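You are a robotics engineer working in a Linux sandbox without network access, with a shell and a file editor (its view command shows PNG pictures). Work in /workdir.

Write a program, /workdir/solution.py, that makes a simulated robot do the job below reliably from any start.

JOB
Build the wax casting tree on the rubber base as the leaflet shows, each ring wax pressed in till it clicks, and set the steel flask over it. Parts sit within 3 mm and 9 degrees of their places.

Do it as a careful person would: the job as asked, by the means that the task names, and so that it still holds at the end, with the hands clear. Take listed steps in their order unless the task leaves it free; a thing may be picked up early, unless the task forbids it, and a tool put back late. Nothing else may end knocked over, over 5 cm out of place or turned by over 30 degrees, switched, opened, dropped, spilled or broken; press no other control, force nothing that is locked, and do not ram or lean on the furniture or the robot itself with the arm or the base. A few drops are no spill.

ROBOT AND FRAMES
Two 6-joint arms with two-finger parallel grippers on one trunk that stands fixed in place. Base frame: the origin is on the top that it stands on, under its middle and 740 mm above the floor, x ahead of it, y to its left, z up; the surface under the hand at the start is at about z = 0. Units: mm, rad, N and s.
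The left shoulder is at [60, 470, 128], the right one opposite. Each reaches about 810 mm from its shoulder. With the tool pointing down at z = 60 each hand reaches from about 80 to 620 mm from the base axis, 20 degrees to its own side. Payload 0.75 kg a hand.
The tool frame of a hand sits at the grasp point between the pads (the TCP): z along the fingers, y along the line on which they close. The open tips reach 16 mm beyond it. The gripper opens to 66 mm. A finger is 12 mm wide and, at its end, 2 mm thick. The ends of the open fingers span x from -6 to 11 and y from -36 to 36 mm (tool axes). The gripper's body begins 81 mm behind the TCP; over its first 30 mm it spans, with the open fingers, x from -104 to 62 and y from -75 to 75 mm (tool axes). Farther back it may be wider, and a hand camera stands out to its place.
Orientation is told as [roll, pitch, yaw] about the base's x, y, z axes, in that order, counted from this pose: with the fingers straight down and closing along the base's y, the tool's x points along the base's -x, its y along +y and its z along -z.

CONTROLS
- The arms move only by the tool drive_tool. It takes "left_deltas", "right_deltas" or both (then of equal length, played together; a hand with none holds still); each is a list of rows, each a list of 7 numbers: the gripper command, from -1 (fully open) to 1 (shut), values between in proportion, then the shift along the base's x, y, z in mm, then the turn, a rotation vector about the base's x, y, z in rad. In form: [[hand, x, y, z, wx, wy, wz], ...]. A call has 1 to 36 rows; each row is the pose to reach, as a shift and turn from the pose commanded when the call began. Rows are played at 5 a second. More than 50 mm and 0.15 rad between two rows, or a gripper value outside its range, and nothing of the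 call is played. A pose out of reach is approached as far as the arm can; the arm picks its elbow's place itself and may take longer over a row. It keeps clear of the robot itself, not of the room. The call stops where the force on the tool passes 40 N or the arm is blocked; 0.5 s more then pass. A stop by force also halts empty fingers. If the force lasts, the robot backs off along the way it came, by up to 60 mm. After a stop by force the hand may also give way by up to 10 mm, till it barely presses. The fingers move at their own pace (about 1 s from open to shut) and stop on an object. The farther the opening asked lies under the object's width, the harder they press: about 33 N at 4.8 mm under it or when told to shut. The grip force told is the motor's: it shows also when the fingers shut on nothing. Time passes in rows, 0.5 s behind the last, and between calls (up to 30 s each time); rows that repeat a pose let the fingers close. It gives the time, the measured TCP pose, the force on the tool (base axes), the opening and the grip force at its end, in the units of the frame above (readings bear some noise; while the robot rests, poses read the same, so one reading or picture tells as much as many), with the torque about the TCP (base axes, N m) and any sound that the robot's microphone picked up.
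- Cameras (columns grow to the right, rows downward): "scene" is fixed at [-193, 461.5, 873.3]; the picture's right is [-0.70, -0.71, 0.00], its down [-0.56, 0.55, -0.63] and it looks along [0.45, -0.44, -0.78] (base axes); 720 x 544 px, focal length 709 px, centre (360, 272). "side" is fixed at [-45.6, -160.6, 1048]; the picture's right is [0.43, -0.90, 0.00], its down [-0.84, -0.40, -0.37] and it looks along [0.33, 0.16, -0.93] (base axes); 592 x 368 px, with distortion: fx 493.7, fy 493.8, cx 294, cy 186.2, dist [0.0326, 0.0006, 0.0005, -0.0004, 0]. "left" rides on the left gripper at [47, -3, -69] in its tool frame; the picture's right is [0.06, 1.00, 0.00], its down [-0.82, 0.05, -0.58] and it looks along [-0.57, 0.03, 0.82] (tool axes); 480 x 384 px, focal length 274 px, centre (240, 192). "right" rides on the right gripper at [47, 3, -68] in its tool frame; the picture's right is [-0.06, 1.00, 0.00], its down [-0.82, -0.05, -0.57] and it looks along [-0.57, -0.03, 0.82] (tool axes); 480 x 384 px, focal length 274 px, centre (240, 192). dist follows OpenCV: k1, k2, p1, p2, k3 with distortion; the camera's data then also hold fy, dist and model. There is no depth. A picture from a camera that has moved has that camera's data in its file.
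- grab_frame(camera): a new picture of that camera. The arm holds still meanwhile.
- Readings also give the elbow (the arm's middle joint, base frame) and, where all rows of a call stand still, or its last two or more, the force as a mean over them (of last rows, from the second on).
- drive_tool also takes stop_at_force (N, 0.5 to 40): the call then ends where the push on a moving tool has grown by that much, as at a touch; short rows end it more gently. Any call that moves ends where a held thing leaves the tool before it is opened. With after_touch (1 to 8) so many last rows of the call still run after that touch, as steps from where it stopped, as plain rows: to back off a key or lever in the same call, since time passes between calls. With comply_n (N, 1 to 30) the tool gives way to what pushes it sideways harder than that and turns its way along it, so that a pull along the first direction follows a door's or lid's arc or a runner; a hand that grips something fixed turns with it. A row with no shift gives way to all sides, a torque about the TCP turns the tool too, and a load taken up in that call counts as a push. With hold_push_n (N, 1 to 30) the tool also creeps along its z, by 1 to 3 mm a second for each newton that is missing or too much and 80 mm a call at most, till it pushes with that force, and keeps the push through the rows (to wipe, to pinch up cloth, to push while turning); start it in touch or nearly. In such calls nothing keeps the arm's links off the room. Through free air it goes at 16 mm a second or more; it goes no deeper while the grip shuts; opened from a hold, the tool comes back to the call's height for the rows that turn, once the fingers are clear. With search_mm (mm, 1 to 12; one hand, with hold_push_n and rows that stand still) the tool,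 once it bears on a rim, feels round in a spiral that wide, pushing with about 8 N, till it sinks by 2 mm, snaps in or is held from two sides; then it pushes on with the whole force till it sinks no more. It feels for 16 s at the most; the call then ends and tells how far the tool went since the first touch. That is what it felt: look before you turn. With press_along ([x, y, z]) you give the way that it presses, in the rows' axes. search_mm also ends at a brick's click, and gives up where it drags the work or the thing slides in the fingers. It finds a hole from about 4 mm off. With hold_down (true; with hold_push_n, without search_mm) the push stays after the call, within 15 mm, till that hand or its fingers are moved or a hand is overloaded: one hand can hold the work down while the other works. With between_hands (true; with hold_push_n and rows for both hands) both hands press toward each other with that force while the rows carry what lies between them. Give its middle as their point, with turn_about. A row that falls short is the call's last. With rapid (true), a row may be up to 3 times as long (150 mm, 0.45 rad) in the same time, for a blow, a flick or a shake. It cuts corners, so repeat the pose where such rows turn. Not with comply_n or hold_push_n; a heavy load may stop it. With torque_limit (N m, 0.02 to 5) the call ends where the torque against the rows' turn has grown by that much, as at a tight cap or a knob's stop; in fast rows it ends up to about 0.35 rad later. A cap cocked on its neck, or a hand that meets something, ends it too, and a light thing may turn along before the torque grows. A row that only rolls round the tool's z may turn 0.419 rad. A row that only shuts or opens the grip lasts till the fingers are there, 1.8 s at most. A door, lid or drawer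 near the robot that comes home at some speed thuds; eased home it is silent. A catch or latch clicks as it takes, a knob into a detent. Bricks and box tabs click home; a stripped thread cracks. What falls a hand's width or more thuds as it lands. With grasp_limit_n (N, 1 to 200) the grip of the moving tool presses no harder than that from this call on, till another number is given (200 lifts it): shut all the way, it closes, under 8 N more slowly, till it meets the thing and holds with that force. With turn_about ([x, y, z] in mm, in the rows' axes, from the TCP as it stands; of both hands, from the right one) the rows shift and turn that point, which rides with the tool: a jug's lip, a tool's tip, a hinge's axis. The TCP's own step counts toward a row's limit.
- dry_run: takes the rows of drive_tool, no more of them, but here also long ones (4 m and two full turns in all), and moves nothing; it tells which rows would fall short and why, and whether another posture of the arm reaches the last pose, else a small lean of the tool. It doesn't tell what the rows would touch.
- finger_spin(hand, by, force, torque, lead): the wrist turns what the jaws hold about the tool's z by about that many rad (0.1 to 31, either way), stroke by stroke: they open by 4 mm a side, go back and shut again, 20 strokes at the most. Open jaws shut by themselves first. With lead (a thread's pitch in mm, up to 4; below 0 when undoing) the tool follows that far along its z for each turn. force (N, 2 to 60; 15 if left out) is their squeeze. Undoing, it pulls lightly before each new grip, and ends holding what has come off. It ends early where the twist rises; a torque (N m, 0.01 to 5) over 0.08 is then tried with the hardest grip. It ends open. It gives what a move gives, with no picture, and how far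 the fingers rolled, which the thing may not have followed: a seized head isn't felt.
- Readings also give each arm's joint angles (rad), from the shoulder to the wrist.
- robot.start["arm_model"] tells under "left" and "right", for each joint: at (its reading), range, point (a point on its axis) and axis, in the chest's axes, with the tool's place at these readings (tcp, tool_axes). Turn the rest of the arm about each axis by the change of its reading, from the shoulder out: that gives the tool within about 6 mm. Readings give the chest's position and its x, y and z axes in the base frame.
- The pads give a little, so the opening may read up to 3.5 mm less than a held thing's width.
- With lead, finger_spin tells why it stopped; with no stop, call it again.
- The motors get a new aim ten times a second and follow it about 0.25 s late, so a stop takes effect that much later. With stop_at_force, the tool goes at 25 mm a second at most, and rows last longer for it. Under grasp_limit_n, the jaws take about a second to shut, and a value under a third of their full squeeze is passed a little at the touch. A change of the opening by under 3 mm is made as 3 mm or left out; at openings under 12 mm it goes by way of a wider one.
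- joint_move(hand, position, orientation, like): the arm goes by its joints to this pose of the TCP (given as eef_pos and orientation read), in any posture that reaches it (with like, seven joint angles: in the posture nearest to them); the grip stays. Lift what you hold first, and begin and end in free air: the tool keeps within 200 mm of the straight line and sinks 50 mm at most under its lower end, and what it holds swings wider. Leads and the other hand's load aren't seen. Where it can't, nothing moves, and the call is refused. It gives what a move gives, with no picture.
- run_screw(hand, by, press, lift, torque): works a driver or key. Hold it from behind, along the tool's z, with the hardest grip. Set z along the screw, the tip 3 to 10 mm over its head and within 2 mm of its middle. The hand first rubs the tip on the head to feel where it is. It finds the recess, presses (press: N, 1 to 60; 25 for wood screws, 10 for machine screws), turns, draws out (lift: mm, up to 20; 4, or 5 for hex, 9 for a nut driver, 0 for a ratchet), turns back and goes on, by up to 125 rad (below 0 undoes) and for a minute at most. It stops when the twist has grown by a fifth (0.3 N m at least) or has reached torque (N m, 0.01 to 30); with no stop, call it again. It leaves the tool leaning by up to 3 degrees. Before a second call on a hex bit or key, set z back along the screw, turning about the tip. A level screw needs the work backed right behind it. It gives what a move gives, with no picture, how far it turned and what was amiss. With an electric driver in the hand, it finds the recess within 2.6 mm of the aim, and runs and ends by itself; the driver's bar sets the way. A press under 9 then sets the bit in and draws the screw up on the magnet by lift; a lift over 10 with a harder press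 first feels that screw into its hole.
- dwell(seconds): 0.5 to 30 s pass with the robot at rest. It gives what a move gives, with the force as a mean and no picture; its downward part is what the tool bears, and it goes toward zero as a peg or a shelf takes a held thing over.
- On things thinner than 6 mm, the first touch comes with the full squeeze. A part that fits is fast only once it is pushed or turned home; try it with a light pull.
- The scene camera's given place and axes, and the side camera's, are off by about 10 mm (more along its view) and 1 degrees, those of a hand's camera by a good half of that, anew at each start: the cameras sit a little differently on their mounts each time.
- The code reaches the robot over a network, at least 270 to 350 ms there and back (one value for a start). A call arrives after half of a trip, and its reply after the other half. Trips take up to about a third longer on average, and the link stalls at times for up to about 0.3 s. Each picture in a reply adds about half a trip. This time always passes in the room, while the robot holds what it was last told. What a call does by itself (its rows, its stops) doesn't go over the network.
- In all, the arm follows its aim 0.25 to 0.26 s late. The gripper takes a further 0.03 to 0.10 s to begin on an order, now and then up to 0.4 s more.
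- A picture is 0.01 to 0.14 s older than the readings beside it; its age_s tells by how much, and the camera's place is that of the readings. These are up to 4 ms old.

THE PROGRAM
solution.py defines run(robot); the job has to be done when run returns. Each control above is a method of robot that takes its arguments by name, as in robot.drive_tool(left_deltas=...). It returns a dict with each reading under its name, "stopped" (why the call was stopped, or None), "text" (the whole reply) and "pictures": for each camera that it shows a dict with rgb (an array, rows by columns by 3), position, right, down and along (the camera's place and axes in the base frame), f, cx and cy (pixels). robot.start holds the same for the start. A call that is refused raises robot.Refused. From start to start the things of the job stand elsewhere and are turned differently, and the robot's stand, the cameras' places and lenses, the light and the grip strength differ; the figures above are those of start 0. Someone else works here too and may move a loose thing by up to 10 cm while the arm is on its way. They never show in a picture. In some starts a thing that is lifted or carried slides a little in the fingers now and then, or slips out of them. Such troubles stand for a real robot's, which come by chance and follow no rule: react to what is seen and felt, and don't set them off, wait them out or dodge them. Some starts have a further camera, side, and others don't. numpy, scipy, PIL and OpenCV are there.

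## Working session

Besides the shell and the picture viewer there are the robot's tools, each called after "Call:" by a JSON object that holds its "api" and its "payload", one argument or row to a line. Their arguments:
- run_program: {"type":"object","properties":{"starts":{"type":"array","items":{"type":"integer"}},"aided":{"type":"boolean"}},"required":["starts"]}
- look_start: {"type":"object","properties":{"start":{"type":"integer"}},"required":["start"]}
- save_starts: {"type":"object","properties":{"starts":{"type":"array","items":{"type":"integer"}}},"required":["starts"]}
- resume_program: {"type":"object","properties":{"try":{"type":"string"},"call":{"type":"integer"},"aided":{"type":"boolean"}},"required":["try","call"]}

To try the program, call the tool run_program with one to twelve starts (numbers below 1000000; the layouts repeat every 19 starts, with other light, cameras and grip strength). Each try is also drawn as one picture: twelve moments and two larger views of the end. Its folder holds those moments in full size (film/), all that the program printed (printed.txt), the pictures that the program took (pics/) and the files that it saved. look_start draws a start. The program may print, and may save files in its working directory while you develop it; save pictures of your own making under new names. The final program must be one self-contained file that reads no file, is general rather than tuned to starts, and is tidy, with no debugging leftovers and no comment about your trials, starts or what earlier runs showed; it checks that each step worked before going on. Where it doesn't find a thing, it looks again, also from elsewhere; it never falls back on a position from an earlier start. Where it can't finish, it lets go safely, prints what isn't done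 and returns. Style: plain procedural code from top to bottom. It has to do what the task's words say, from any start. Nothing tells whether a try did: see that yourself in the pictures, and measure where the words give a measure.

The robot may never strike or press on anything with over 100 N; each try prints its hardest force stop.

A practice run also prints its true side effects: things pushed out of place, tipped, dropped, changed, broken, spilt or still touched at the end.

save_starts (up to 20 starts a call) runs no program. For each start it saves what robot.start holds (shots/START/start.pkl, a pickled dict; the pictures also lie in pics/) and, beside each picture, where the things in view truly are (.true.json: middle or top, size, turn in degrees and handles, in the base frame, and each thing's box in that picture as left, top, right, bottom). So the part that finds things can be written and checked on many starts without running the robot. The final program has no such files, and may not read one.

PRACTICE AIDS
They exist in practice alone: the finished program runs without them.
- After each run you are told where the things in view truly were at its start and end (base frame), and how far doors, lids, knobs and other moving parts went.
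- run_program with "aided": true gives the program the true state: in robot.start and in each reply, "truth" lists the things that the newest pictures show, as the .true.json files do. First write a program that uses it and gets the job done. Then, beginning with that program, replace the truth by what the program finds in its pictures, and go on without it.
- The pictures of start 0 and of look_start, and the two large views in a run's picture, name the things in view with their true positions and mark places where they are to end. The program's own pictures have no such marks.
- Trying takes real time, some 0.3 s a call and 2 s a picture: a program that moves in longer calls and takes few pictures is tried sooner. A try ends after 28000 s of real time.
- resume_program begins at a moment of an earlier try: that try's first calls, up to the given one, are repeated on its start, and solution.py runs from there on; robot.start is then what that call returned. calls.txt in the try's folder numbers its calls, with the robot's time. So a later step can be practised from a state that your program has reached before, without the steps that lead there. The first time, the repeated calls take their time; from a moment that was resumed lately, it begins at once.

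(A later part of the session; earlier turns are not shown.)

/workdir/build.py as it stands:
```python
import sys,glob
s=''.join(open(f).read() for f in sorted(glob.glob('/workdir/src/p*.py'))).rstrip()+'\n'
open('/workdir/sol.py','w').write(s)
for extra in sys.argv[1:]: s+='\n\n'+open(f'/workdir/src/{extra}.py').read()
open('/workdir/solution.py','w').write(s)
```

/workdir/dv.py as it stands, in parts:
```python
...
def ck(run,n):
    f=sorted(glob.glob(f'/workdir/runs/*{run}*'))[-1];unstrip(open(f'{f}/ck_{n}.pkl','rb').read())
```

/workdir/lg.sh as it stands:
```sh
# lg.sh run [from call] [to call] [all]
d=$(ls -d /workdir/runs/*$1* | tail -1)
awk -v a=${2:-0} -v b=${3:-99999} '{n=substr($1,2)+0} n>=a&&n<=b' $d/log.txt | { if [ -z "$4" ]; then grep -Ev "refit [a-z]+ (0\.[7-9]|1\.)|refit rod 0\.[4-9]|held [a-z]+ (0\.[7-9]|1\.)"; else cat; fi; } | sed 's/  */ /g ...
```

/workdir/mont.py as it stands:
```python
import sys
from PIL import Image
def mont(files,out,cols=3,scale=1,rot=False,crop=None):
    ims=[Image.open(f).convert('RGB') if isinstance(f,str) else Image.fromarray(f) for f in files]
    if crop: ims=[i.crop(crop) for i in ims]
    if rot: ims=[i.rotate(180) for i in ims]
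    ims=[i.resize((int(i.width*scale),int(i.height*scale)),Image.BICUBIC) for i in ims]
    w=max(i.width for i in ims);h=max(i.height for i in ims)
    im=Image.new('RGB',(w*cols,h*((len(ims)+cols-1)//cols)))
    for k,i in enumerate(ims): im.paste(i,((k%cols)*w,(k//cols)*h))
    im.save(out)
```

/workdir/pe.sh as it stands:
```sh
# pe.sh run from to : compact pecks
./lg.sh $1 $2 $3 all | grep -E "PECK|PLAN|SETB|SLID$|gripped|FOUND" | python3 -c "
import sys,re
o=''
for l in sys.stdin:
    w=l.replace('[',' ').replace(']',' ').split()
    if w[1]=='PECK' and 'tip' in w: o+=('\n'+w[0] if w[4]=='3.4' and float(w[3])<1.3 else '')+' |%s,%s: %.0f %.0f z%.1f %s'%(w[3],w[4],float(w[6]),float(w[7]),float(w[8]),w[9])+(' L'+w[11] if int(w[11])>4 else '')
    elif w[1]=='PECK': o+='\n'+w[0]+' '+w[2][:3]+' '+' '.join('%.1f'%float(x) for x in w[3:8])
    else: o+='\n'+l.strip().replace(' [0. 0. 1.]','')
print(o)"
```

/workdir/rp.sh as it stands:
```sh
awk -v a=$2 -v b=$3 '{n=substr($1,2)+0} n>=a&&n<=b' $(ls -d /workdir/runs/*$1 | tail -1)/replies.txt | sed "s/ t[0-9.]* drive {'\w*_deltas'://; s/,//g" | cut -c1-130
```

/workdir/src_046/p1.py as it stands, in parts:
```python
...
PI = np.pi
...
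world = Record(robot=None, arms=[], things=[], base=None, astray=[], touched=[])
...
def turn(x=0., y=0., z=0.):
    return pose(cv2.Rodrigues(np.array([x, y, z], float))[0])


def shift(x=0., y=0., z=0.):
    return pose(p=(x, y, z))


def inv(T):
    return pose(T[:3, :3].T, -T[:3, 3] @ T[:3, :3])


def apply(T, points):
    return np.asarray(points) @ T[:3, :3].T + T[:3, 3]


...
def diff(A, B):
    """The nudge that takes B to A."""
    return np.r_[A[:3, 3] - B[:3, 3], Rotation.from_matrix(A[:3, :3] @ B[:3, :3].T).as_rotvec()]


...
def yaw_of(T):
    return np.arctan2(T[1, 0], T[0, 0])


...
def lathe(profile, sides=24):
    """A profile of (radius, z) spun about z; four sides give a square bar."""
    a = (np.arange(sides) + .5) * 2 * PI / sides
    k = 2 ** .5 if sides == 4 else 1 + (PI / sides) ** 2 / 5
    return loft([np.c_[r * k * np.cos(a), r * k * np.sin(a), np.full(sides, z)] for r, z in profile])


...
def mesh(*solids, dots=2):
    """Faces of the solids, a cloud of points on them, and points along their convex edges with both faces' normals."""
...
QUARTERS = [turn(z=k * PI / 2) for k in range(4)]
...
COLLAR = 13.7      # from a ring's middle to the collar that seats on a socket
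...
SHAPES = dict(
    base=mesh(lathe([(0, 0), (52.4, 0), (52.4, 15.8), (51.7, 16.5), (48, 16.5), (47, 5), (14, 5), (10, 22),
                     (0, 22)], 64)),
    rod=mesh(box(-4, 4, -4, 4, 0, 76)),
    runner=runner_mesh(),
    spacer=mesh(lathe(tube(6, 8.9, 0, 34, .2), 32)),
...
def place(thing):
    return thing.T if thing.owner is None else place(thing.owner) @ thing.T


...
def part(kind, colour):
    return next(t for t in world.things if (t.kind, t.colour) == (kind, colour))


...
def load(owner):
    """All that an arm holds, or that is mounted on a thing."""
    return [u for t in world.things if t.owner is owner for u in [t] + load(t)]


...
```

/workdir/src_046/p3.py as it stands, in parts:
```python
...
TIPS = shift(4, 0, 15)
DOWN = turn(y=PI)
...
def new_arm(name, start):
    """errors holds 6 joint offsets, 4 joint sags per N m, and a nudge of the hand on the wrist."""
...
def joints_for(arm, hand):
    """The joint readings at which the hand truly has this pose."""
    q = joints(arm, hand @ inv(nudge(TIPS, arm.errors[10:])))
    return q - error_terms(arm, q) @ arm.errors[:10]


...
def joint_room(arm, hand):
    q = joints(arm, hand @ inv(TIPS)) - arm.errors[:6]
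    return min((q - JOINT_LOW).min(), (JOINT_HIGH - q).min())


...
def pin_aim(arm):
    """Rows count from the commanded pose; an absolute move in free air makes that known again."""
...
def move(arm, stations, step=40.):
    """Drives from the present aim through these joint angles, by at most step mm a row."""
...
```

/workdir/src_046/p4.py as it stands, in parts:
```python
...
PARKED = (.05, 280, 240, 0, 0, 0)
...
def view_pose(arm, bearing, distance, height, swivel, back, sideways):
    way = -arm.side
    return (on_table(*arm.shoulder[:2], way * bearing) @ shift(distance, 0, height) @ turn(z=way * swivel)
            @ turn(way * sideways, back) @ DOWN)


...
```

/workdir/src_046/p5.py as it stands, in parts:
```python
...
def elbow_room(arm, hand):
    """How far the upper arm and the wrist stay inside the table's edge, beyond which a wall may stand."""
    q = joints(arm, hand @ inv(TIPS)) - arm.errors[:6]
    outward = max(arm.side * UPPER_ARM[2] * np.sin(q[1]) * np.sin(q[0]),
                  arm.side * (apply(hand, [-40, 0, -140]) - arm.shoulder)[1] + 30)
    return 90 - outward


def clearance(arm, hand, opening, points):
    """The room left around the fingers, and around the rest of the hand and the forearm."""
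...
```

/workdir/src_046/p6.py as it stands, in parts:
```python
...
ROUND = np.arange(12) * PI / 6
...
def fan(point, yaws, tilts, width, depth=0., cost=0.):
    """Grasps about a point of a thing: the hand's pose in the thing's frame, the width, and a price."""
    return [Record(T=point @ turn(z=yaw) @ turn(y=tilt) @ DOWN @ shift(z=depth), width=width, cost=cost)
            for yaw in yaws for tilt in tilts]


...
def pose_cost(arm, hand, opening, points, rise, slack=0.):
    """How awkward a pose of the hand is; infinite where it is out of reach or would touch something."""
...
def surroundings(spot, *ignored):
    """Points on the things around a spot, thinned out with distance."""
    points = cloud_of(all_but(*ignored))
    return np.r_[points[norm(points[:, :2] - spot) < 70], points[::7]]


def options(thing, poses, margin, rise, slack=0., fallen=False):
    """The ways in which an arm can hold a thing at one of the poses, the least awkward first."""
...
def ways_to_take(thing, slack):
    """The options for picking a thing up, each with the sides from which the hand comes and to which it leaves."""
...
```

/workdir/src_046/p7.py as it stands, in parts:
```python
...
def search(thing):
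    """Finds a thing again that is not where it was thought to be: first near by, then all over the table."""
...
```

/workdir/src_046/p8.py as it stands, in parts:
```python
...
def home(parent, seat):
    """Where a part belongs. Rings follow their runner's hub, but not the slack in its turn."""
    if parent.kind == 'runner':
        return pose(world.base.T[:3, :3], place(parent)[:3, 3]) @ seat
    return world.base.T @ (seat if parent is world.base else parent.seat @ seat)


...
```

```bash
cd /workdir && ./lg.sh 046_start111 694 716 all | grep -v "refit base"; ./rp.sh 046_start111 700 716; cat z.py; for s in 106 108 109 110 114 115 116; do grep -E "EASE|PECK purple" runs/046_start$s/log.txt | sed 's/  */ /g' | cut -c1-80; echo; done
```

```text
#694 gripped purple 21.7 6.0 [0.78 2.16 -1.05 -0.13 0.15 0.52]
#697 held purple 0.79 242 0.002 [0.59 0.12 0.06 -0.96 -1.15 1.34]
#697 CHECKPOINT picked real 1788s sim 1430s
#699 held purple 0.83 228 0.004 [0.67 0.08 -0.16 -1.43 -1.16 1.42]
#701 held purple 0.76 237 0.002 [0.81 0.11 -0.22 -1.78 -0.72 0.78]
#701 refit rod 0.68 [-2.26 1.24]
#701 PEEK [1.5 -3. 0. ]
#707 EASE 3.4 [-0.28 0.62 4.36] [1. -1.1 3.5]
#708 EASE 2.4 [0.04 -0.43 4.78] [-11.8 13.4 0. ]
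#709 EASE 1.4 [-0.56 -0.34 2.66] [0.3 -0.8 4. ]
#710 EASE 0.4 [-0.44 -0.26 2.67] [-2.2 2.8 -1.3]
#711 EASE -0.6 [1.04 -0.43 2.11] [2.9 -3. 4.2]
#712 EASE -1.6 [0.93 -0.52 2.3 ] [3.6 -3.1 2.6]
#713 held purple 0.88 241 0.001 [1.38 0.22 -0.31 -2.8 -1.28 -0.57]
#713 PECK purple [0.77 -0.71 -4.19 0.47 1.74 0.15] [3.6 -3.1 2.6]
#716 refit purple 0.17 150 [0.23 -0.55 0.06 -0.19 -0.27 -1.1 ] [0.06 -0.19 -0.27 -1.1 ]
#716 SETBACK the purple ring does not show where it was 
#716 CHECKPOINT setback real 1830s sim 1466s
#700 8} [395.0 -138.8 117.9] F[1.9 -1.3 4.0] o21.4 g13.0 
#702 3} [393.5 -136.1 114.0] F[14.2 -17.9 -2.2] o21.4 g12.3 
#703 3} [392.9 -133.8 108.6] F[3.3 -3.2 1.9] o21.4 g12.3 
#704 3} [393.5 -134.1 110.1] F[-10.3 12.1 -1.3] o21.4 g12.6 
#705 3} [394.2 -134.9 112.8] F[-11.0 13.7 0.8] o21.4 g12.8 
#706 3} [394.4 -135.2 112.6] F[11.0 -13.6 -0.3] o21.4 g12.4 
#707 6} [394.0 -133.8 104.8] F[1.0 -1.1 3.5] o21.4 g12.8 
#708 3} [394.3 -134.9 105.3] F[-11.8 13.4 0.0] o21.4 g11.9 
#709 3} [393.8 -134.8 103.1] F[0.3 -0.8 4.0] o21.4 g12.5 
#710 3} [393.9 -134.7 103.1] F[-2.2 2.8 -1.3] o21.4 g11.5 
#711 3} [395.3 -134.8 102.5] F[2.9 -3.0 4.2] o21.2 g11.7 
#712 3} [395.2 -134.9 102.7] F[3.6 -3.1 2.6] o21.2 g11.7 
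#714 2} [395.1 -134.9 102.6] F[-2.3 3.7 -0.5] o26.2 g0.1 {'heard': 'thud'}
#715 12} [395.3 -135.0 145.1] F[6.7 -8.9 -4.5] o26.2 g0.1 
from dv import *
ims=[]
for a in sys.argv[1:]:
    f,n=a.split(':');n=min(picnums(f),key=lambda m:abs(m-int(n)));pic=load_pic(f,n)
    p=apply(world.base.T,[0,0,92]);r=int(32*pic.f/norm(p-pic.T[:3,3]))
    ims.append(cv2.resize(overlay(pic,[part('rod','red')],150/r,(p,r)),(300,300)))
mont(ims,'pics/m.png',5)
#615 EASE 2.2 [-0.42 -0.48 3.22] [ 1.3 -1. 3.5]
#616 EASE 1.2 [0.17 0.33 1.4 ] [ 0.1 -1.5 4.8]
#617 EASE 0.2 [-0.31 0.89 0.65] [ 4.1 -2.7 1.8]
#618 EASE -0.8 [-0.54 -0.07 0.52] [-5.6 7.4 1.5]
#619 EASE -1.8 [-0.59 0.5 -0.64] [ 0.9 -1.6 3.9]
#620 PECK purple [-0.77 0.71 -7.49 0.84 1.59 0.3 ] [ 0.9 -1.6 3.9]

#606 EASE 2.5 [0.08 0.99 3.51] [-1. 0.8 3.7]
#607 EASE 1.5 [0.03 0.76 3.38] [ 0.9 9.6 -3.9]
#608 EASE 0.5 [0.09 0.48 3.18] [0.3 1.7 0.6]
#609 EASE -0.5 [ 0.12 -0.16 0.32] [0.1 0.8 3.1]
#610 EASE -1.5 [ 0.16 -0.78 -0.65] [ 0. 0.4 -1.2]
#611 PECK purple [ 0.15 -0.83 -7.71 -1.18 0.79 -0.4 ] [ 0. 0.4 -1.2]

#756 EASE 3.6 [0.46 0.49 4.64] [0.6 0.5 5.1]
#757 EASE 2.6 [-0.43 0.36 3.49] [3.4 3.1 1.6]
#758 EASE 1.6 [-0.16 -0.54 1.72] [-1.9 -2.5 1.4]
#759 EASE 0.6 [-0.55 -0.04 1.74] [1.8 0.9 1.4]
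#760 EASE -0.4 [ 0.47 -0.51 0.7 ] [-2. -1. 3.5]
#761 EASE -1.4 [ 0.19 -0.42 0.5 ] [-0.7 -1. 3. ]
#762 EASE -2.4 [0.79 0.49 0.47] [1.3 0.4 7. ]
#764 PECK purple [ 0.6 0.74 -6.6 0.59 0.18 0.45] [-1.2 -1.2 6.5]

#589 EASE 3.1 [ 1.08 -0.2 4.12] [-1. -2.8 4.4]
#590 EASE 2.1 [-0.27 0.5 3.95] [-4.7 -1.8 4.5]
#591 EASE 1.1 [2.13 0.8 3.89] [3.4 2.1 5.8]
#592 EASE 0.1 [1.6 1.14 3.94] [-0.5 -1.6 5.3]
#593 PECK purple [ 1.64 1.22 -3.03 0.47 -0.46 -0.42] [-0.5 -1.6 5.3]
#601 EASE 1.5 [0.17 0.13 2.47] [1.1 1.6 4.2]
#602 EASE 0.5 [-1.65 -0.42 0.08] [ 1.1 -0.1 3.7]
#603 EASE -0.5 [-0.75 -0.07 -0.49] [ 1.5 -0.1 -3.1]
#604 PECK purple [-0.74 -0.03 -7.47 -0.37 0.24 -0.24] [ 1.5 -0.1 -3.1]

#562 EASE 1.0 [-0.01 -0.08 2.01] [2.9 2.6 2.7]
#563 EASE 0.0 [-0.47 -0.16 0.93] [-10.8 -12.4 0.6]
#564 EASE -1.0 [-0.58 -0.17 0.93] [-3.8 -4.5 0.2]
#565 EASE -2.0 [-0.35 0.67 -0.14] [ 0.8 -0.6 4.1]
#566 PECK purple [-0.71 0.77 -7.04 1.27 1.97 1.98] [ 0.8 -0.6 4.1]

#608 EASE 2.5 [-0.11 -1.35 3.45] [-0.4 -0.9 4.5]
#609 EASE 1.5 [-0.06 0.46 3.31] [-4.5 -6.7 2.7]
#610 EASE 0.5 [0.7 1.02 3.2 ] [0.5 1.6 5.5]
#611 EASE -0.5 [0.93 0.85 2.99] [2.7 2.8 5.6]
#612 EASE -1.5 [1.01 0.85 3.05] [1.4 2. 6. ]
#613 PECK purple [ 1.04 0.83 -3.82 0.98 0.58 -0.33] [1.4 2. 6. ]
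#620 EASE 2.3 [ 0.01 -0.28 3.26] [1.3 0.2 3.7]
#621 EASE 1.3 [0.16 0.22 3.06] [-2.9 -4.6 3.3]
#622 EASE 0.3 [0.07 0.06 0.89] [-2.3 -1.4 1.7]
#623 EASE -0.7 [ 0.35 -0.16 0.41] [-2. -2.1 2.1]
#624 EASE -1.7 [ 0.38 0.08 -1.91] [-0.2 1.8 3.2]
#625 PECK purple [ 0.46 0.14 -8.9 0.12 0.06 -0.49] [-0.2 1.8 3.2]

#567 EASE 2.8 [-0.38 -0.55 3.82] [ 0.5 -1.1 3.2]
#568 EASE 1.8 [ 0.9 -0.58 2.73] [ 0.7 -3.2 3.4]
#569 EASE 0.8 [ 0.49 -0.37 2.54] [0.1 0.4 2.7]
#570 EASE -0.2 [-0.14 -0.25 1.12] [ 0.4 -0.6 3.8]
#571 EASE -1.2 [ 0.09 -0.47 0.61] [ 0.4 -1.8 3. ]
#572 EASE -2.2 [-0.23 -0.55 0.13] [ 0.3 -1.4 5.1]
#574 PECK purple [-0.01 -0.51 -7.08 0.01 -0.36 -0.01] [-0.6 -1.7 8.1]
```

```bash
cd /workdir && ls runs/046_start112/ck_6* runs/046_start113/ck_3*; ./pe.sh 046_start112 0 2000 | grep -E "PLAN|SEAT" | tail -9; cat > t44.py <<'E'
from dv import *
n=max(int(x.split('_')[-1][:-4]) for x in glob.glob('runs/046_start112/ck_*'))
ck('046_start112',n)
t=part('purple','purple');rod=part('rod','red');seat=shift(z=76+COLLAR)@QUARTERS[1]
print(world.base.T[:3,3],np.degrees(yaw_of(world.base.T)))
for s in (0,.5,1): print(s,[(w.arm.name,round(w.cost),w.grasp.T[:3,2].round(2).tolist()) for w in ways_to_take(t,s)][:6])
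points=surroundings(world.base.T[:2,3],t)
for S in QUARTERS:
  for g in fan(shift(z=-3), ROUND[3:4], [.95], 21.3, .6, 2)+fan(shift(z=-3.7), ROUND[3:4], (.65, .785), 21.3, 0, 2):
    for arm in world.arms:
        h=home(rod,seat)@S@g.T
        print(arm.name,h[:3,2],np.r_[pose_cost(arm,h,21.3,points,33,1),joint_room(arm,h),joint_room(arm,shift(z=33)@h),elbow_room(arm,h),clearance(arm,h,21.3,points)],joints_for(arm,h))
E
./py t44.py
```

```text
runs/046_start112/ck_60.pkl
runs/046_start112/ck_616.pkl
runs/046_start113/ck_315.pkl
runs/046_start113/ck_319.pkl
runs/046_start113/ck_323.pkl
runs/046_start113/ck_327.pkl
runs/046_start113/ck_331.pkl
runs/046_start113/ck_335.pkl
runs/046_start113/ck_339.pkl
runs/046_start113/ck_343.pkl
#362 PLAN spacer right 8 None [67.25 -142.36 33.35] 17.8 [0.21 0.12 -0.97]
#389 PLAN runner left 12 None [67.75 -142.37 67.6 ] 23.4 [-0.34 0.34 -0.88]
#420 PLAN green right 17 None [92.39 -128.33 95.91] 21.3 [-0. -0.81 -0.58]
#445 PLAN green left 20 lying [220. 0. 4.5] 21.3 [-0. -1. -0.]
#465 PLAN green right 16 None [78.9 -167.76 93.29] 21.3 [-0. -0.81 -0.58]
#491 PLAN green left 22 lying [200. -20. 4.5] 21.3 [-0. -1. -0.]
#512 PLAN green right 16 None [54.29 -119. 93.19] 21.3 [-0. -0.81 -0.58]
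#537 PLAN green right 20 lying [160. -20. 4.5] 21.3 [0. -1. 0.]
#558 PLAN green right 16 None [42.78 -155.86 93.19] 21.3 [-0. -0.81 -0.58]
[  67.19 -141.66   -0.7 ] -63.330193399312016
0 [('right', 9, [-0.12, -0.95, -0.29]), ('right', 11, [-0.0, -0.81, -0.58]), ('right', 13, [-0.0, -0.71, -0.71])]
0.5 [('right', 8, [0.0, -0.95, -0.32]), ('right', 9, [-0.12, -0.95, -0.29]), ('right', 10, [-0.0, -0.81, -0.58]), ('right', 12, [-0.0, -0.71, -0.71]), ('right', 12, [-0.0, -0.61, -0.8]), ('right', 16, [0.0, -0.87, -0.5])]
1 [('right', 7, [0.0, -0.95, -0.32]), ('right', 9, [-0.12, -0.95, -0.29]), ('right', 10, [-0.0, -0.81, -0.58]), ('right', 11, [-0.0, -0.71, -0.71]), ('right', 12, [-0.0, -0.61, -0.8]), ('right', 12, [-0.21, -0.84, 0.5])]
left [ 0.36 -0.73 -0.58] [   inf   0.27   0.31 234.19   2.49 -39.47] [-1.72  0.5   1.57  1.15  0.52  1.64]
right [ 0.36 -0.73 -0.58] [   inf   0.1    0.02 258.12   2.49 -44.52] [ 1.72  0.6   1.41 -0.3   2.05 -0.38]
left [ 0.27 -0.54 -0.8 ] [   inf   0.5    0.56 247.89   1.98 -38.29] [-1.67  0.55  1.31  0.44  0.75  2.34]
right [ 0.27 -0.54 -0.8 ] [   inf   0.37   0.27 208.65   1.98 -38.23] [ 1.69  0.41  1.57 -0.22  1.79 -0.38]
left [ 0.32 -0.63 -0.71] [   inf   0.35   0.42 238.39   2.17 -37.36] [-1.69  0.52  1.44  0.7   0.6   2.09]
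right [ 0.32 -0.63 -0.71] [   inf   0.24   0.16 232.14   2.17 -41.15] [ 1.7   0.5   1.49 -0.26  1.91 -0.37]
left [ 0.73  0.37 -0.58] [   inf  -0.23  -0.23 368.91   1.65 -36.46] [-1.78  1.24  0.19  0.83  2.17  1.28]
right [ 0.73  0.37 -0.58] [  8.38   0.71   0.75 104.48   1.65  54.  ] [ 2.11  0.06  2.29 -1.07  1.21 -0.92]
left [ 0.54  0.27 -0.8 ] [   inf  -0.23  -0.23 364.11   2.14 -43.02] [-1.73  1.17  0.19  0.55  2.08  1.2 ]
right [ 0.54  0.27 -0.8 ] [ 6.75  0.77  0.83 74.91  2.14 54.  ] [ 1.96 -0.06  2.23 -0.78  1.07 -1.27]
left [ 0.63  0.32 -0.71] [   inf  -0.23  -0.23 366.26   2.29 -44.81] [-1.75  1.2   0.19  0.68  2.12  1.23]
right [ 0.63  0.32 -0.71] [ 7.27  0.74  0.79 86.33  2.29 54.  ] [ 2.04 -0.01  2.26 -0.92  1.12 -1.1 ]
left [-0.37  0.73 -0.58] [   inf  -0.37  -0.41 373.74   3.57  44.31] [-1.45  1.26  0.19 -0.57  2.52 -0.61]
right [-0.37  0.73 -0.58] [  inf  0.36  0.42 26.57  3.57 44.88] [ 1.1  -0.24  2.63  1.5   0.73  0.93]
left [-0.27  0.54 -0.8 ] [   inf  -0.23  -0.23 367.56   2.84  36.16] [-1.47  1.19  0.19 -0.36  2.33 -0.48]
right [-0.27  0.54 -0.8 ] [  inf  0.38  0.48 10.47  2.84 11.9 ] [ 1.26 -0.28  2.47  0.81  0.63  1.71]
left [-0.32  0.63 -0.71] [   inf  -0.27  -0.31 370.4    3.14  39.85] [-1.46  1.22  0.19 -0.45  2.42 -0.53]
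right [-0.32  0.63 -0.71] [  inf  0.38  0.45 12.77  3.14 21.09] [ 1.18 -0.28  2.55  1.13  0.63  1.35]
left [-0.73 -0.36 -0.58] [  8.7    0.34   0.37 304.84   1.97  54.  ] [-1.26  0.85  0.93 -1.03  1.3  -1.44]
right [-0.73 -0.36 -0.58] [  8.88   0.36   0.28 210.68   1.97  54.  ] [1.18 0.45 1.68 0.57 1.79 0.56]
left [-0.54 -0.27 -0.8 ] [ 10.4    0.33   0.23 311.63   1.38  54.  ] [-1.34  0.86  0.75 -0.69  1.37 -1.69]
right [-0.54 -0.27 -0.8 ] [  7.51   0.56   0.48 169.86   1.38  54.  ] [1.25 0.29 1.77 0.43 1.59 0.63]
left [-0.63 -0.32 -0.71] [  8.19   0.34   0.35 306.46   1.61  54.  ] [-1.3   0.84  0.85 -0.84  1.32 -1.58]
right [-0.63 -0.32 -0.71] [  8.08   0.47   0.39 188.77   1.61  54.  ] [1.22 0.36 1.72 0.5  1.68 0.59]
```

```bash
cd /workdir && grep -E "PLAN|SEAT|SETB|ASKEW|STRAI|gripped" runs/046_start113/log.txt | sed 's/  */ /g' | cut -c1-120 | tail -42 | head -32; ./rp.sh 046_start113 305 316
```

```text
#187 gripped blue 21.0 7.0 [ 0.33 -0.43 -0.84 0.09 -0.09 0.03]
#196 PLAN blue right 28 None [ 13.92 -158.4 46.35] 21.3 [-0. -0.81 -0.58] [0. 0. 1.]
#209 gripped blue 21.1 6.0 [ 0.36 0.98 0.29 -0.27 0. -0.19]
#226 PLAN blue left 14 None [ 52.49 -147.9 46.2 ] 7.2 [ 0.48 0. -0.88] [0. 0. 1.]
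#238 gripped blue 6.8 12.0 [-0.31 0.38 -0.74 0.1 -0.05 0.17]
#260 ASKEW? blue [ 1.49 -1.04 -0.42 0.84 0.58 0.27] -2.3585525346005385
#260 ASKEW? blue [-0.65 0.52 0.45 0.32 -0.06 -3.25] -5.881280993723065
#270 gripped blue 6.8 7.1 [ 0.7 0.05 -0.81 0.02 0.22 0.09]
#272 STRAIGHTEN [ 0.03 1.24 0. -0. 0. -1.13]
#274 STRAIGHTEN [ 0.65 0.72 0. -0. 0. -0.04]
#280 ASKEW? blue [ 0.25 -0.31 -0.44 1.18 0.74 -0.85] -0.9046446720354747
#280 ASKEW? blue [ 0.27 -0.02 0.39 0.59 0.25 -4.6 ] -4.647937611368684
#289 gripped blue 6.1 27.0 [-1.24 -0.73 -1.15 0.05 -0.01 0.35]
#291 STRAIGHTEN [ 0.29 -0.71 0. 0. -0. 2.29]
#293 STRAIGHTEN [ 0.07 -0.82 0. 0. -0. 0.05]
#298 ASKEW? blue [ 0.22 -0.56 0.03 0.33 0.68 -0.47] -1.180716535149558
#298 ASKEW? blue [-0.07 0.12 0.02 0.13 0.76 0.33] -0.3844443917561851
#312 ASKEW? blue [-0.15 0.13 -0.22 0.33 0.61 -0.6 ] -0.49496568373232896
#315 ASKEW? blue [ 0.05 0.06 0.11 -0.33 0.38 51.25] 51.34148313317675
#315 ASKEW? blue [ 0.59 0.11 0.01 -0.09 -0.16 -4.96] -4.867786876112531
#315 SETBACK neither arm can straighten the blue ring 
#319 ASKEW? blue [-0.01 0.08 0.22 -0.25 0.1 50.98] 50.954401754074844
#319 ASKEW? blue [ 0.41 0.07 -0.14 -0.4 0.47 -5.19] -5.211642959486895
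#319 SETBACK neither arm can straighten the blue ring 
#323 ASKEW? blue [ 0.05 0.15 0.19 -0.31 0.45 51.01] 51.08027129083307
#323 ASKEW? blue [ 0.53 0.06 -0.1 -0.29 0.41 -5.32] -5.247271582920841
#323 SETBACK neither arm can straighten the blue ring 
#327 ASKEW? blue [-0.04 0.19 0.18 -0.19 0.23 50.88] 50.766463170289235
#327 ASKEW? blue [ 0.54 0.16 -0.13 -0.01 0.25 -5.21] -5.322504941571811
#327 SETBACK neither arm can straighten the blue ring 
#331 ASKEW? blue [ 0.05 0.08 0.17 -0.04 0.44 50.92] 50.95236452620293
#331 ASKEW? blue [ 0.48 0.02 -0.1 -0.08 0.27 -5.45] -5.415162343863254
#305 3} [30.5 -140.1 71.7] F[0.3 -6.4 17.3] o53.5 g1.1 
#306 3} [30.6 -140.2 71.6] F[-0.3 0.4 19.5] o53.5 g1.3 
#307 3} [30.6 -140.2 71.2] F[-0.9 -5.8 19.5] o53.5 g1.6 {'heard': 'snap'}
#308 3} [30.6 -140.2 71.1] F[0.5 -3.4 26.1] o53.5 g1.7 
#309 3} [30.6 -140.5 70.7] F[1.0 -4.8 29.6] o53.9 g3.0 {'heard': 'snap'}
#310 9} [30.4 -140.0 71.2] F[-0.3 6.3 1.9] o53.5 g1.7 
#311 10} [30.0 -139.8 114.4] F[0.2 0.2 -6.3] o53.2 g0.1 
#313 17} [27.5 -134.7 120.3] F[-0.7 2.1 3.8] o53.2 g0.0 
#314 2} [27.5 -134.7 119.8] F[0.2 2.2 5.1] o53.2 g0.1 
#316 8} [27.1 -134.6 150.5] F[0.0 -0.4 -5.2] o53.2 g0.1 
```

View /workdir/runs/046_start113/film.png

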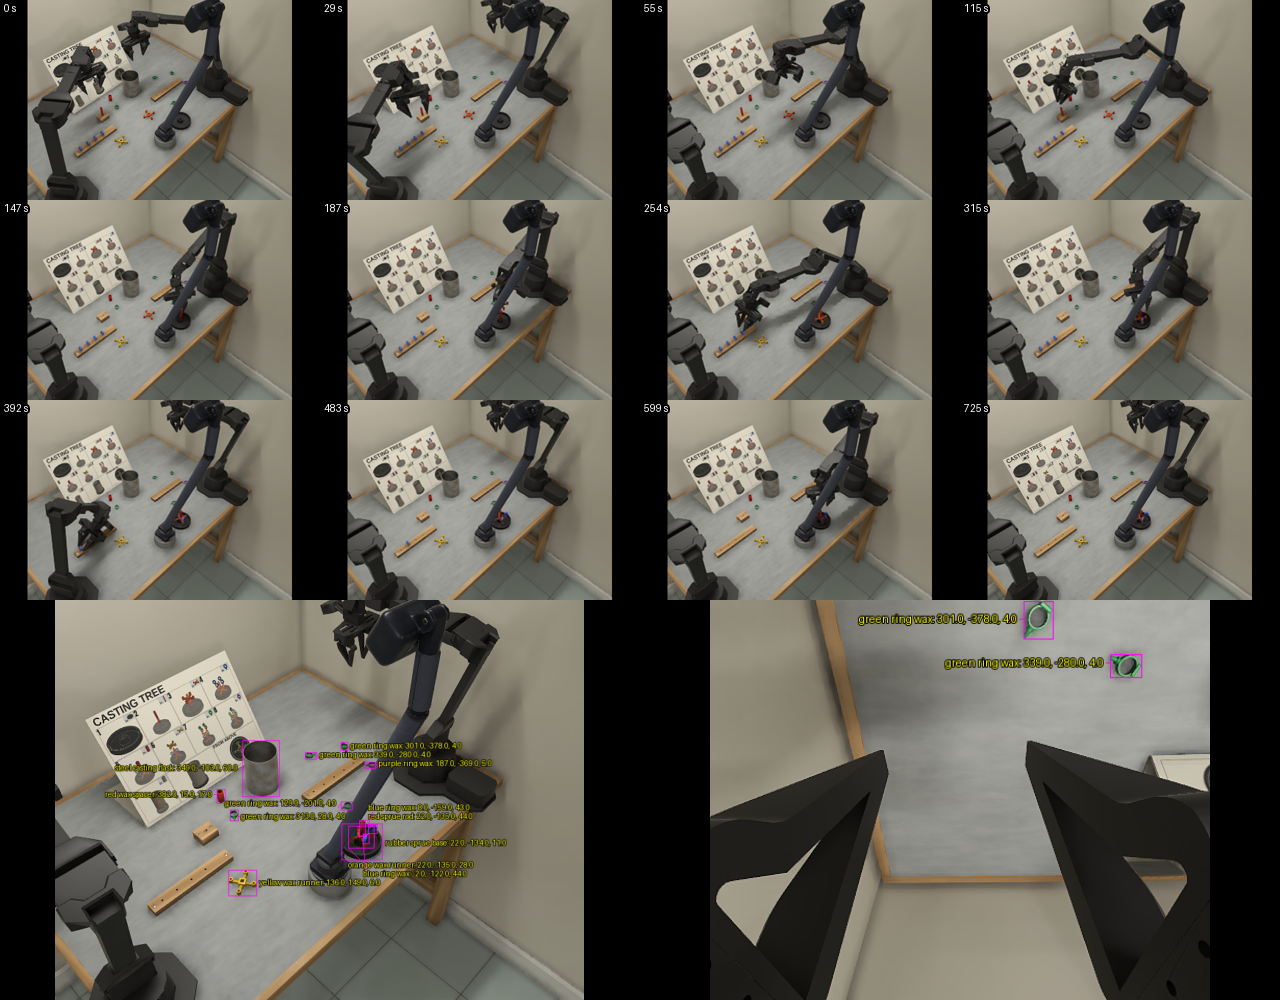

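```bash
cd /workdir && grep -E "PLAN|SEAT|SETB" runs/046_start113/log.txt | sed 's/  */ /g' | cut -c1-120 | head -14; cat > t45.py <<'E'
from dv import *
ck('046_start113',315)
ring=[r for r in load(part('runner','orange')) if abs(r.T[1,0])>.5][0]
goal, points = home(ring.owner, ring.seat), surroundings(place(ring)[:2, 3], ring)
print(goal[:3,3],np.degrees(yaw_of(goal)))
def info(arm,h,o,s=.5): return np.r_[pose_cost(arm,h,o,points,35,s),joint_room(arm,h),joint_room(arm,shift(z=35)@h),elbow_room(arm,shift(z=35)@h),clearance(arm,h,o,points)]
for s in (.5,1):
  for way in options(ring, [place(ring)], 10, 35, s):
    print(s,way.arm.name,way.grasp.width,way.grasp.T[:3,2],way.grasp.T[:3,0],round(way.cost),info(way.arm,goal@way.grasp.T,way.opening-5,s))
print('at goal')
for way in options(ring, [goal], 5, 35, 1):
    print(way.arm.name,way.grasp.width,way.grasp.T[:3,2],way.grasp.T[:3,0],round(way.cost),info(way.arm,place(ring)@way.grasp.T,way.opening+5,1))
E
./py t45.py
```

```text
#48 PLAN rod right 12 None [ 26.75 -133.73 4.39] 8.0 [-0. -0.48 -0.88] [0. 0. 1.]
#76 PLAN runner right 8 None [ 27.69 -134.22 20.34] 23.4 [ 0. 0. -1.] [0. 0. 1.]
#104 PLAN blue right 29 None [ 2.9 -120.67 46.05] 21.3 [-0. -0.48 -0.88] [0. 0. 1.]
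#116 SETBACK the fingers did not get around the blue ring 
#117 PLAN blue right 29 None [ 2.9 -120.67 46.05] 21.3 [-0. -0.48 -0.88] [0. 0. 1.]
#147 PLAN blue right 37 None [ 40.52 -110.06 46.29] 21.3 [-0. -0.71 -0.71] [0. 0. 1.]
#177 PLAN blue left 46 lying [260. -20. 4.] 21.3 [-0. -0.71 -0.71] [0. 0. 1.]
#196 PLAN blue right 28 None [ 13.92 -158.4 46.35] 21.3 [-0. -0.81 -0.58] [0. 0. 1.]
#226 PLAN blue left 14 None [ 52.49 -147.9 46.2 ] 7.2 [ 0.48 0. -0.88] [0. 0. 1.]
#315 SETBACK neither arm can straighten the blue ring 
#319 SETBACK neither arm can straighten the blue ring 
#323 SETBACK neither arm can straighten the blue ring 
#327 SETBACK neither arm can straighten the blue ring 
#331 SETBACK neither arm can straighten the blue ring 
[   3.15 -121.29   46.  ] 60.2914149026591
0.5 right 21.3 [-0.   -0.25 -0.97] [-0.   -0.97  0.25] 5 [   inf   0.91   0.8  148.63  11.71  -1.02]
0.5 right 21.3 [-0.   -0.48 -0.88] [-0.   -0.88  0.48] 6 [   inf   0.69   0.59 183.99  10.92  -8.93]
0.5 right 21.3 [-0.   -0.48 -0.88] [ 0.    0.88 -0.48] 7 [   inf   0.43   0.46 178.69  10.92  -8.43]
0.5 right 21.3 [-0.   -0.61 -0.8 ] [-0.   -0.8   0.61] 8 [   inf   0.55   0.47 204.94  11.1   -9.16]
0.5 right 21.3 [-0.   -0.25 -0.97] [ 0.    0.97 -0.25] 8 [   inf   0.54   0.56 143.45  11.71  -1.02]
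0.5 right 21.3 [-0.   -0.71 -0.71] [-0.   -0.71  0.71] 8 [   inf   0.44   0.36 223.07  10.72 -14.87]
0.5 right 21.3 [-0.   -0.81 -0.58] [-0.   -0.58  0.81] 9 [   inf   0.3    0.23 243.43  10.43 -15.41]
0.5 right 7.2 [-0.  0. -1.] [ 1. -0. -0.] 13 [  6.31   0.48   0.48 107.55   1.84  24.42]
1 right 21.3 [-0.   -0.25 -0.97] [-0.   -0.97  0.25] 5 [   inf   0.91   0.8  148.63  11.71  -1.02]
1 right 21.3 [-0.   -0.48 -0.88] [-0.   -0.88  0.48] 5 [   inf   0.69   0.59 183.99  10.92  -8.93]
1 right 21.3 [-0.   -0.48 -0.88] [ 0.    0.88 -0.48] 6 [   inf   0.43   0.46 178.69  10.92  -8.43]
1 right 21.3 [-0.   -0.25 -0.97] [ 0.    0.97 -0.25] 7 [   inf   0.54   0.56 143.45  11.71  -1.02]
1 right 21.3 [-0.   -0.61 -0.8 ] [-0.   -0.8   0.61] 8 [   inf   0.55   0.47 204.94  11.1   -9.16]
1 right 21.3 [-0.   -0.71 -0.71] [-0.   -0.71  0.71] 8 [   inf   0.44   0.36 223.07  10.72 -14.87]
1 right 21.3 [-0.   -0.81 -0.58] [-0.   -0.58  0.81] 9 [   inf   0.3    0.23 243.43  10.43 -15.41]
1 right 7.2 [-0.  0. -1.] [ 1. -0. -0.] 10 [  5.24   0.48   0.48 107.55   1.84  24.42]
at goal
right 21.3 [-0. -0. -1.] [ 0.  1. -0.] 3 [   inf   0.79   0.9  115.58  -5.01  12.26]
right 21.3 [ 0.    0.25 -0.97] [0.   0.97 0.25] 4 [   inf   0.89   0.91 132.85  -7.86  11.9 ]
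right 21.3 [ 0.    0.25 -0.97] [-0.   -0.97 -0.25] 5 [   inf   0.88   0.91 129.61  -7.16  11.9 ]
right 21.3 [ 0.  0. -1.] [-0. -1. -0.] 5 [   inf   0.79   0.9  113.98  -1.86  13.2 ]
right 7.2 [-0.  0. -1.] [ 1. -0. -0.] 5 [ 10.07   0.05   0.05 107.94   0.4   29.06]
right 7.2 [ 0.25 -0.   -0.97] [ 0.97 -0.    0.25] 6 [  inf  0.15  0.13 64.49 -6.07 54.  ]
right 7.2 [ 0.  0. -1.] [-1.  0. -0.] 6 [   inf   0.82   0.93 114.9    5.48 -16.02]
right 7.2 [ 0.48 -0.   -0.88] [ 0.88 -0.    0.48] 6 [  inf  0.19  0.32 30.6  -7.07 51.22]
right 21.3 [ 0.    0.48 -0.88] [-0.   -0.88 -0.48] 7 [   inf   0.68   0.73 154.65  -7.84  11.9 ]
right 7.2 [ 0.25  0.   -0.97] [-0.97  0.   -0.25] 7 [  inf  0.51  0.64 70.5  -3.22 13.04]
right 7.2 [ 0.48  0.   -0.88] [-0.88  0.   -0.48] 7 [  inf  0.2   0.33 34.8  -7.07 42.34]
right 21.3 [ 0.    0.48 -0.88] [0.   0.88 0.48] 7 [   inf   0.87   0.77 158.96  -7.84  11.9 ]
```

```bash
cd /workdir && for s in 106 109 116; do grep -E "PLAN|SETB|FOUND" runs/046_start$s/log.txt | sed 's/  */ /g' | cut -c1-110 | grep -B1 -A2 SETB; echo; done; ./lg.sh 046_start106 626 660 | grep -E "PRESS|ASKEW|STRAI" | cut -c1-100; ./rp.sh 046_start113 108 116
```

```text
#590 PLAN purple left 19 None [308.58 3.9 95.38] 21.3 [-0. -0.81 -0.58] [0. 0. 1.]
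#659 SETBACK a purple ring did not click 
#680 PLAN flask right 6 None [310.75 5.36 6.24] 2.7 [-0.25 0. -0.97] [0. 0. 1.]
#693 SETBACK the right arm did not get there: stopped in row 8 (right hand): the held thing left the tool; the
#716 FOUND flask upright [ -35. -175. 0.]
#722 PLAN flask right 5 None [308.41 4.26 5.82] 2.7 [ 0. 0. -1.] [0. 0. 1.]

#581 PLAN green right 25 lying [ 120. -140. 4.5] 21.3 [-0. -1. -0.] [0. 0. 1.]
#597 SETBACK the right arm did not get there: stopped in row 12 (right hand): the held thing left the tool; th
#604 FOUND green lying [ 100.31 -183.42 4.5 ]
#604 PLAN green right 16 None [ 362.37 -146.43 92.7 ] 21.3 [-0. -0.81 -0.58] [0. 0. 1.]

#420 PLAN green left 17 None [166.18 223.01 94.3 ] 21.3 [-0. -0.81 -0.58] [0. 0. 1.]
#458 SETBACK a green ring did not click 
#524 PLAN purple right 25 lying [180. -40. 5.4] 21.3 [-0. -1. -0.] [0. 0. 1.]
#545 PLAN purple left 21 None [137.93 229.63 96.07] 21.3 [-0. -0.81 -0.58] [0. 0. 1.]

#627 ASKEW? purple [0.7 0.58 0.15 -0.38 -0.05 81.24] 81.22755945124862
#640 STRAIGHTEN [-0.98 0.19 -0. 0. -0. -81.4 ]
#642 STRAIGHTEN [-0.05 1.39 -0. -0. -0. 1.37]
#644 STRAIGHTEN [0.67 0.49 -0. -0. -0. 0.11]
#649 ASKEW? purple [0.22 0.38 0.29 -1.19 -0.1 1.9 ] 1.8882613946180915
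#654 PRESS [0. 0. 0. 0. 0. 0.] [9. -16. 4.8] None
#655 PRESS [-0.28 0.41 -0.1 -0.38 -0.06 0.03] [5.09 -9.81 4.77] None
#656 PRESS [-0.35 1.49 -0.27 -0.03 -0.11 -0.03] [1.45 -3.39 4.2 ] None
#657 PRESS [-0.78 2.38 -0.39 0.25 0.04 0.04] [-6.43 11.61 2.32] None
#109 9} [221.9 174.6 56.6] F[0.8 2.4 4.0] o32.5 g0.0 
#111 6} [222.9 175.9 35.0] F[1.2 4.2 5.0] o32.5 g0.0 
#113 3} [222.5 174.4 27.4] F[-4.7 -16.5 0.2] o32.5 g0.1 
#114 3} [222.9 178.2 36.5] F[8.2 26.8 -1.0] o32.5 g0.1 
#115 4} [221.9 173.5 25.6] F[-3.1 -9.2 1.0] o32.5 g0.1 
#116 8} [222.7 176.4 61.5] F[2.4 7.1 -6.1] o32.5 g0.0 
```

```bash
cd /workdir && grep -h -E "stopped|refused|itself|body" runs/04[0-6]_start*/replies.txt runs/03[7-9]_start*/replies.txt | grep -v "left the tool" | sed 's/drive {[^}]*}//' | cut -c1-230 | awk '{k=$3 $4 $5} !(k in s){s[k];print}' | head -12; grep -n "post=" -A1 src_043/p1.py src_044/p1.py; cat pl.py pla.sh
```

```text
#560 t1099.8  [102.6, 228.0, 34.5] F[-0.9, 3.5, 5.8] o33.1 g0.1 {'stopped': 'stopped in row 6 (left hand): the force on the tool passed its limit at 49 N (the readings are from after the stop); the commanded pose is now the measur
#751 t1530.0  [-56.4, -70.9, 177.9] F[1.3, -0.5, -5.2] o66.0 g0.0 {'right hand out of reach, approached as far as the arm can': "row 2 (row 2: the arm would meet the robot's body; short by 12.0 mm and 0.0 rad)"}
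#753 t1533.3  [-56.5, -72.3, 183.0] F[4.5, -6.4, -3.9] o66.0 g0.0 {'right hand out of reach, approached as far as the arm can': "row 1 (row 1: the arm would meet the robot's body; short by 13.0 mm and 0.0 rad)"}
#755 t1536.7  [-56.6, -73.7, 188.8] F[5.5, -7.7, -5.2] o66.0 g0.1 {'right hand out of reach, approached as far as the arm can': "row 1 (row 1: the arm would meet the robot's body; short by 15.0 mm and 0.0 rad)"}
#757 t1540.0  [-57.2, -74.7, 193.3] F[5.3, -7.9, -4.3] o66.0 g0.1 {'right hand out of reach, approached as far as the arm can': "row 1 (row 1: the arm would meet the robot's body; short by 16.0 mm and 0.0 rad)"}
#759 t1543.4  [-57.1, -76.1, 197.0] F[6.1, -9.2, -3.8] o66.0 g0.1 {'right hand out of reach, approached as far as the arm can': "row 1 (row 1: the arm would meet the robot's body; short by 18.0 mm and 0.0 rad)"}
#761 t1546.4  [-57.6, -76.8, 200.5] F[5.0, -7.1, -4.1] o66.0 g0.1 {'right hand out of reach, approached as far as the arm can': "row 1 (row 1: the arm would meet the robot's body; short by 11.0 mm and 0.0 rad)"}
#763 t1549.4  [-57.6, -78.1, 202.8] F[6.3, -10.4, -4.2] o66.0 g0.1 {'right hand out of reach, approached as far as the arm can': "row 1 (row 1: the arm would meet the robot's body; short by 13.0 mm and 0.0 rad)"}
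#765 t1552.0  [-57.6, -78.8, 206.0] F[5.2, -7.4, -4.2] o66.0 g0.0 {'right hand out of reach, approached as far as the arm can': "row 1 (row 1: the arm would meet the robot's body; short by 25.0 mm and 0.017 rad)"}
#767 t1554.6  [-57.1, -80.4, 208.8] F[3.8, -7.1, -5.0] o66.0 g0.0 {'right hand out of reach, approached as far as the arm can': "row 1 (row 1: the arm would meet the robot's body; short by 26.0 mm and 0.017 rad)"}
#625 t1195.8  [259.0, 129.5, 32.5] F[0.8, -0.3, 4.2] o11.0 g2.2 {'stopped': 'stopped in row 4 (left hand): the force on the tool passed its limit at 42 N (the readings are from after the stop); the commanded pose is now the measur
#636 t1218.6  [256.5, 116.6, 29.6] F[-1.7, 0.3, 4.7] o30.0 g2.0 {'stopped': 'stopped in row 4 (left hand): the force on the tool passed its limit at 44 N (the readings are from after the stop); the commanded pose is now the measur
src_043/p1.py:197:    post=mesh(lathe([(0, 0), (52, 0), (52, 45), (40, 75), (28, 110), (28, 400), (0, 400)])),
src_043/p1.py-198-    pedestal=mesh(lathe([(0, 0), (124, 0), (124, 26), (112, 98), (65, 100), (65, 150), (0, 150)])),
--
src_044/p1.py:197:    post=mesh(lathe([(0, 0), (52, 0), (52, 45), (40, 75), (28, 110), (28, 400), (0, 400)])),
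src_044/p1.py-198-    pedestal=mesh(lathe([(0, 0), (124, 0), (124, 26), (112, 98), (65, 100), (65, 150), (0, 150)])),
from lay import *
import json
def sim(k):
    layout(k);base=world.base;t0=time.time()
    tr=[t for t in json.load(open(f'shots/{k}/pics/000_scene.true.json'))['things'] if 'base' in t['name']]
    if tr: base.T=on_table(*base.T[:2,3],np.radians(tr[0]['yaw']))
    choose_front();out=[]
    steps=[('rod','red',shift(z=6)),('runner','orange',shift(z=22))]+[('blue','blue',shift(*Q,34+COLLAR)) for Q in SOCKETS]+[('spacer','red',shift(z=34)),('runner','yellow',shift(z=68))]+[('green','green',shift(*Q,80+COLLAR)) for Q in SOCKETS]+[('purple','purple',shift(z=82+COLLAR)@QUARTERS[1]),('flask','steel',shift(z=6))]
    for kind,col,seat in steps[:int(__import__('os').environ.get('N',99))]:
        s=kind[:2].upper()+':'
        for i in range(4):
            try: p=plan_move(loose(kind,col),base.T@seat,dict(rod=42,runner=108-seat[2,3],spacer=74,flask=130).get(kind,33))
            except Trouble: s+='FAIL';t=loose(kind,col)[0];put(t,base.T@seat,base);break
            lean=np.arccos(-(p.goal@p.grasp.T)[2,2].clip(-1,1))
            if kind=='blue' and not p.rest: s+=f'[{p.grasp.width:.0f} {np.arcsin(p.grasp.T[2,0]):.2f}]'
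            s+=f'{p.arm.name[0]}{p.cost:.0f}'+('>' if p.rest else f'/{lean:.1f}'.replace('0.','.').replace('/.0',''))
            if p.rest: p.thing.T=p.goal;come_to_rest(p.thing)
            else: put(p.thing,base.T@seat,base);break
        out.append(s)
    print(k,f'{time.time()-t0:.0f}s',' '.join(out),flush=True)
for k in sys.argv[1:]: sim(int(k))
export OMP_NUM_THREADS=1 OPENBLAS_NUM_THREADS=1; (python3 pl.py 0 1 2 3 4 5 6 7 8 9 > /tmp/a.txt 2>&1 &  python3 pl.py 10 11 12 13 14 15 16 17 18 > /tmp/b.txt 2>&1; wait); cat /tmp/a.txt /tmp/b.txt
```

```bash
cd /workdir && cat > src/e3.py <<'E'
def run(robot):
    import re
    world.robot=robot
    world.arms = [new_arm(name, robot.start) for name in ('left', 'right')]
    for arm in world.arms:
        pin_aim(arm);move(arm, [joints_for(arm, view_pose(arm, *PARKED))])
    lean=apply(shift(x=-5),np.r_[mesh(lathe([(0, 0), (52, 0), (52, 45), (40, 75), (28, 110), (0, 110)]),apply(shift(z=40) @ turn(y=-.3), lathe([(0, 60), (30, 60), (45, 200), (45, 450), (0, 450)]))).cloud])
    both=apply(shift(x=-5),SHAPES['post'].cloud)
    for yaw in (0,PI/2):
      for z in (45,100,180):
        for x in (-40,0,30,60):
            ys=np.arange(-170,-29,5.)
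            hs=[shift(x,y,z)@turn(z=yaw)@DOWN for y in np.r_[-220,ys]]
            rows=[[-1,*diff(h@inv(TIPS),arm.aim).tolist()] for h in [shift(200,-250,200)@turn(z=yaw/2)@DOWN]+hs]
            r=robot.dry_run(right_deltas=rows)
            m=re.search(r"row (\d+): the arm would meet",r['text'])
            if m:
                h=hs[max(int(m[1])-2,0)];print(round(yaw,1),z,x,'y',h[1,3],'lean %.0f both %.0f'%(min(clearance(arm,h,66,lean)),min(clearance(arm,h,66,both))))
            else: h=hs[-1];print(round(yaw,1),z,x,'free','lean %.0f both %.0f'%(min(clearance(arm,h,66,lean)),min(clearance(arm,h,66,both))),r['text'][:60].replace('\n',' '))
E
python3 build.py e3
```

```text
(no output)
```

Call:
{"api": "run_program", "payload": {
  "starts": [18]
}}

```text
start 18: the program ran to its end; ended at 18 s after 28 calls; force stops 0; side effects: none; picture: runs/047_start18/film.png
truly, at the start (base frame, mm): rubber sprue base middle [21.0, -134.0, 11.0], turned -29.0 degrees; red sprue rod middle [310.0, 120.0, 42.0], turned -90.0 degrees; orange wax runner middle [160.0, -54.0, 6.0], turned 166.0 degrees; red wax spacer middle [382.0, 15.0, 17.0], turned -76.0 degrees; yellow wax runner middle [136.0, 149.0, 6.0], turned -147.0 degrees; steel casting flask middle [349.0, -103.0, 60.0], turned -60.0 degrees; blue ring wax middle [220.0, 310.0, 25.0], turned 0.0 degrees; blue ring wax middle [220.0, 270.0, 25.0], turned 0.0 degrees; blue ring wax middle [220.0, 230.0, 25.0], turned 0.0 degrees; blue ring wax middle [220.0, 190.0, 25.0], turned 0.0 degrees; green ring wax middle [313.0, 28.0, 4.0], turned 56.0 degrees; green ring wax middle [129.0, -201.0, 4.0], turned -21.0 degrees; green ring wax middle [339.0, -280.0, 4.0], turned 157.0 degrees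; green ring wax middle [301.0, -378.0, 4.0], turned -123.0 degrees; casting leaflet middle [536.0, 1.0, 133.0], turned -89.0 degrees
truly, at the end (base frame, mm): rubber sprue base middle [21.0, -134.0, 11.0], turned -29.0 degrees; red sprue rod middle [310.0, 120.0, 42.0], turned -90.0 degrees; orange wax runner middle [160.0, -54.0, 6.0], turned 166.0 degrees; red wax spacer middle [382.0, 15.0, 17.0], turned -76.0 degrees; yellow wax runner middle [136.0, 149.0, 6.0], turned -147.0 degrees; steel casting flask middle [349.0, -103.0, 60.0], turned -60.0 degrees; blue ring wax middle [220.0, 310.0, 25.0], turned 0.0 degrees; blue ring wax middle [220.0, 270.0, 25.0], turned 0.0 degrees; blue ring wax middle [220.0, 230.0, 25.0], turned 0.0 degrees; blue ring wax middle [220.0, 190.0, 25.0], turned 0.0 degrees; green ring wax middle [313.0, 28.0, 4.0], turned 56.0 degrees; green ring wax middle [129.0, -201.0, 4.0], turned -21.0 degrees; green ring wax middle [339.0, -280.0, 4.0], turned 157.0 degrees; green ring wax middle [301.0, -378.0, 4.0], turned -123.0 degrees
0 45 -40 y -90.0 lean -15 both -15
0 45 0 y -90.0 lean -10 both -13
0 45 30 y -80.0 lean -2 both -12
0 45 60 free lean 0 both -14 every row is in reach
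0 100 -40 y -90.0 lean -15 both -15
0 100 0 y -75.0 lean -10 both -13
0 100 30 free lean -12 both -24 every row is in reach
0 100 60 free lean 9 both -14 every row is in reach
0 180 -40 y -85.0 lean -14 both -14
0 180 0 free lean -16 both -41 every row is in reach
0 180 30 free lean -1 both -24 every row is in reach
0 180 60 free lean 26 both -14 every row is in reach
1.6 45 -40 y -135.0 lean -14 both -14
1.6 45 0 y -130.0 lean -8 both -8
1.6 45 30 y -55.0 lean -13 both -23
1.6 45 60 y -50.0 lean -6 both -12
1.6 100 -40 y -135.0 lean -16 both -16
1.6 100 0 y -110.0 lean -9 both -24
1.6 100 30 y -45.0 lean -13 both -22
1.6 100 60 y -30.0 lean -2 both -13
1.6 180 -40 y -125.0 lean -14 both -14
1.6 180 0 y -45.0 lean -15 both -32
1.6 180 30 y -30.0 lean -10 both -29
1.6 180 60 free lean 15 both -14 every row is in reach
```

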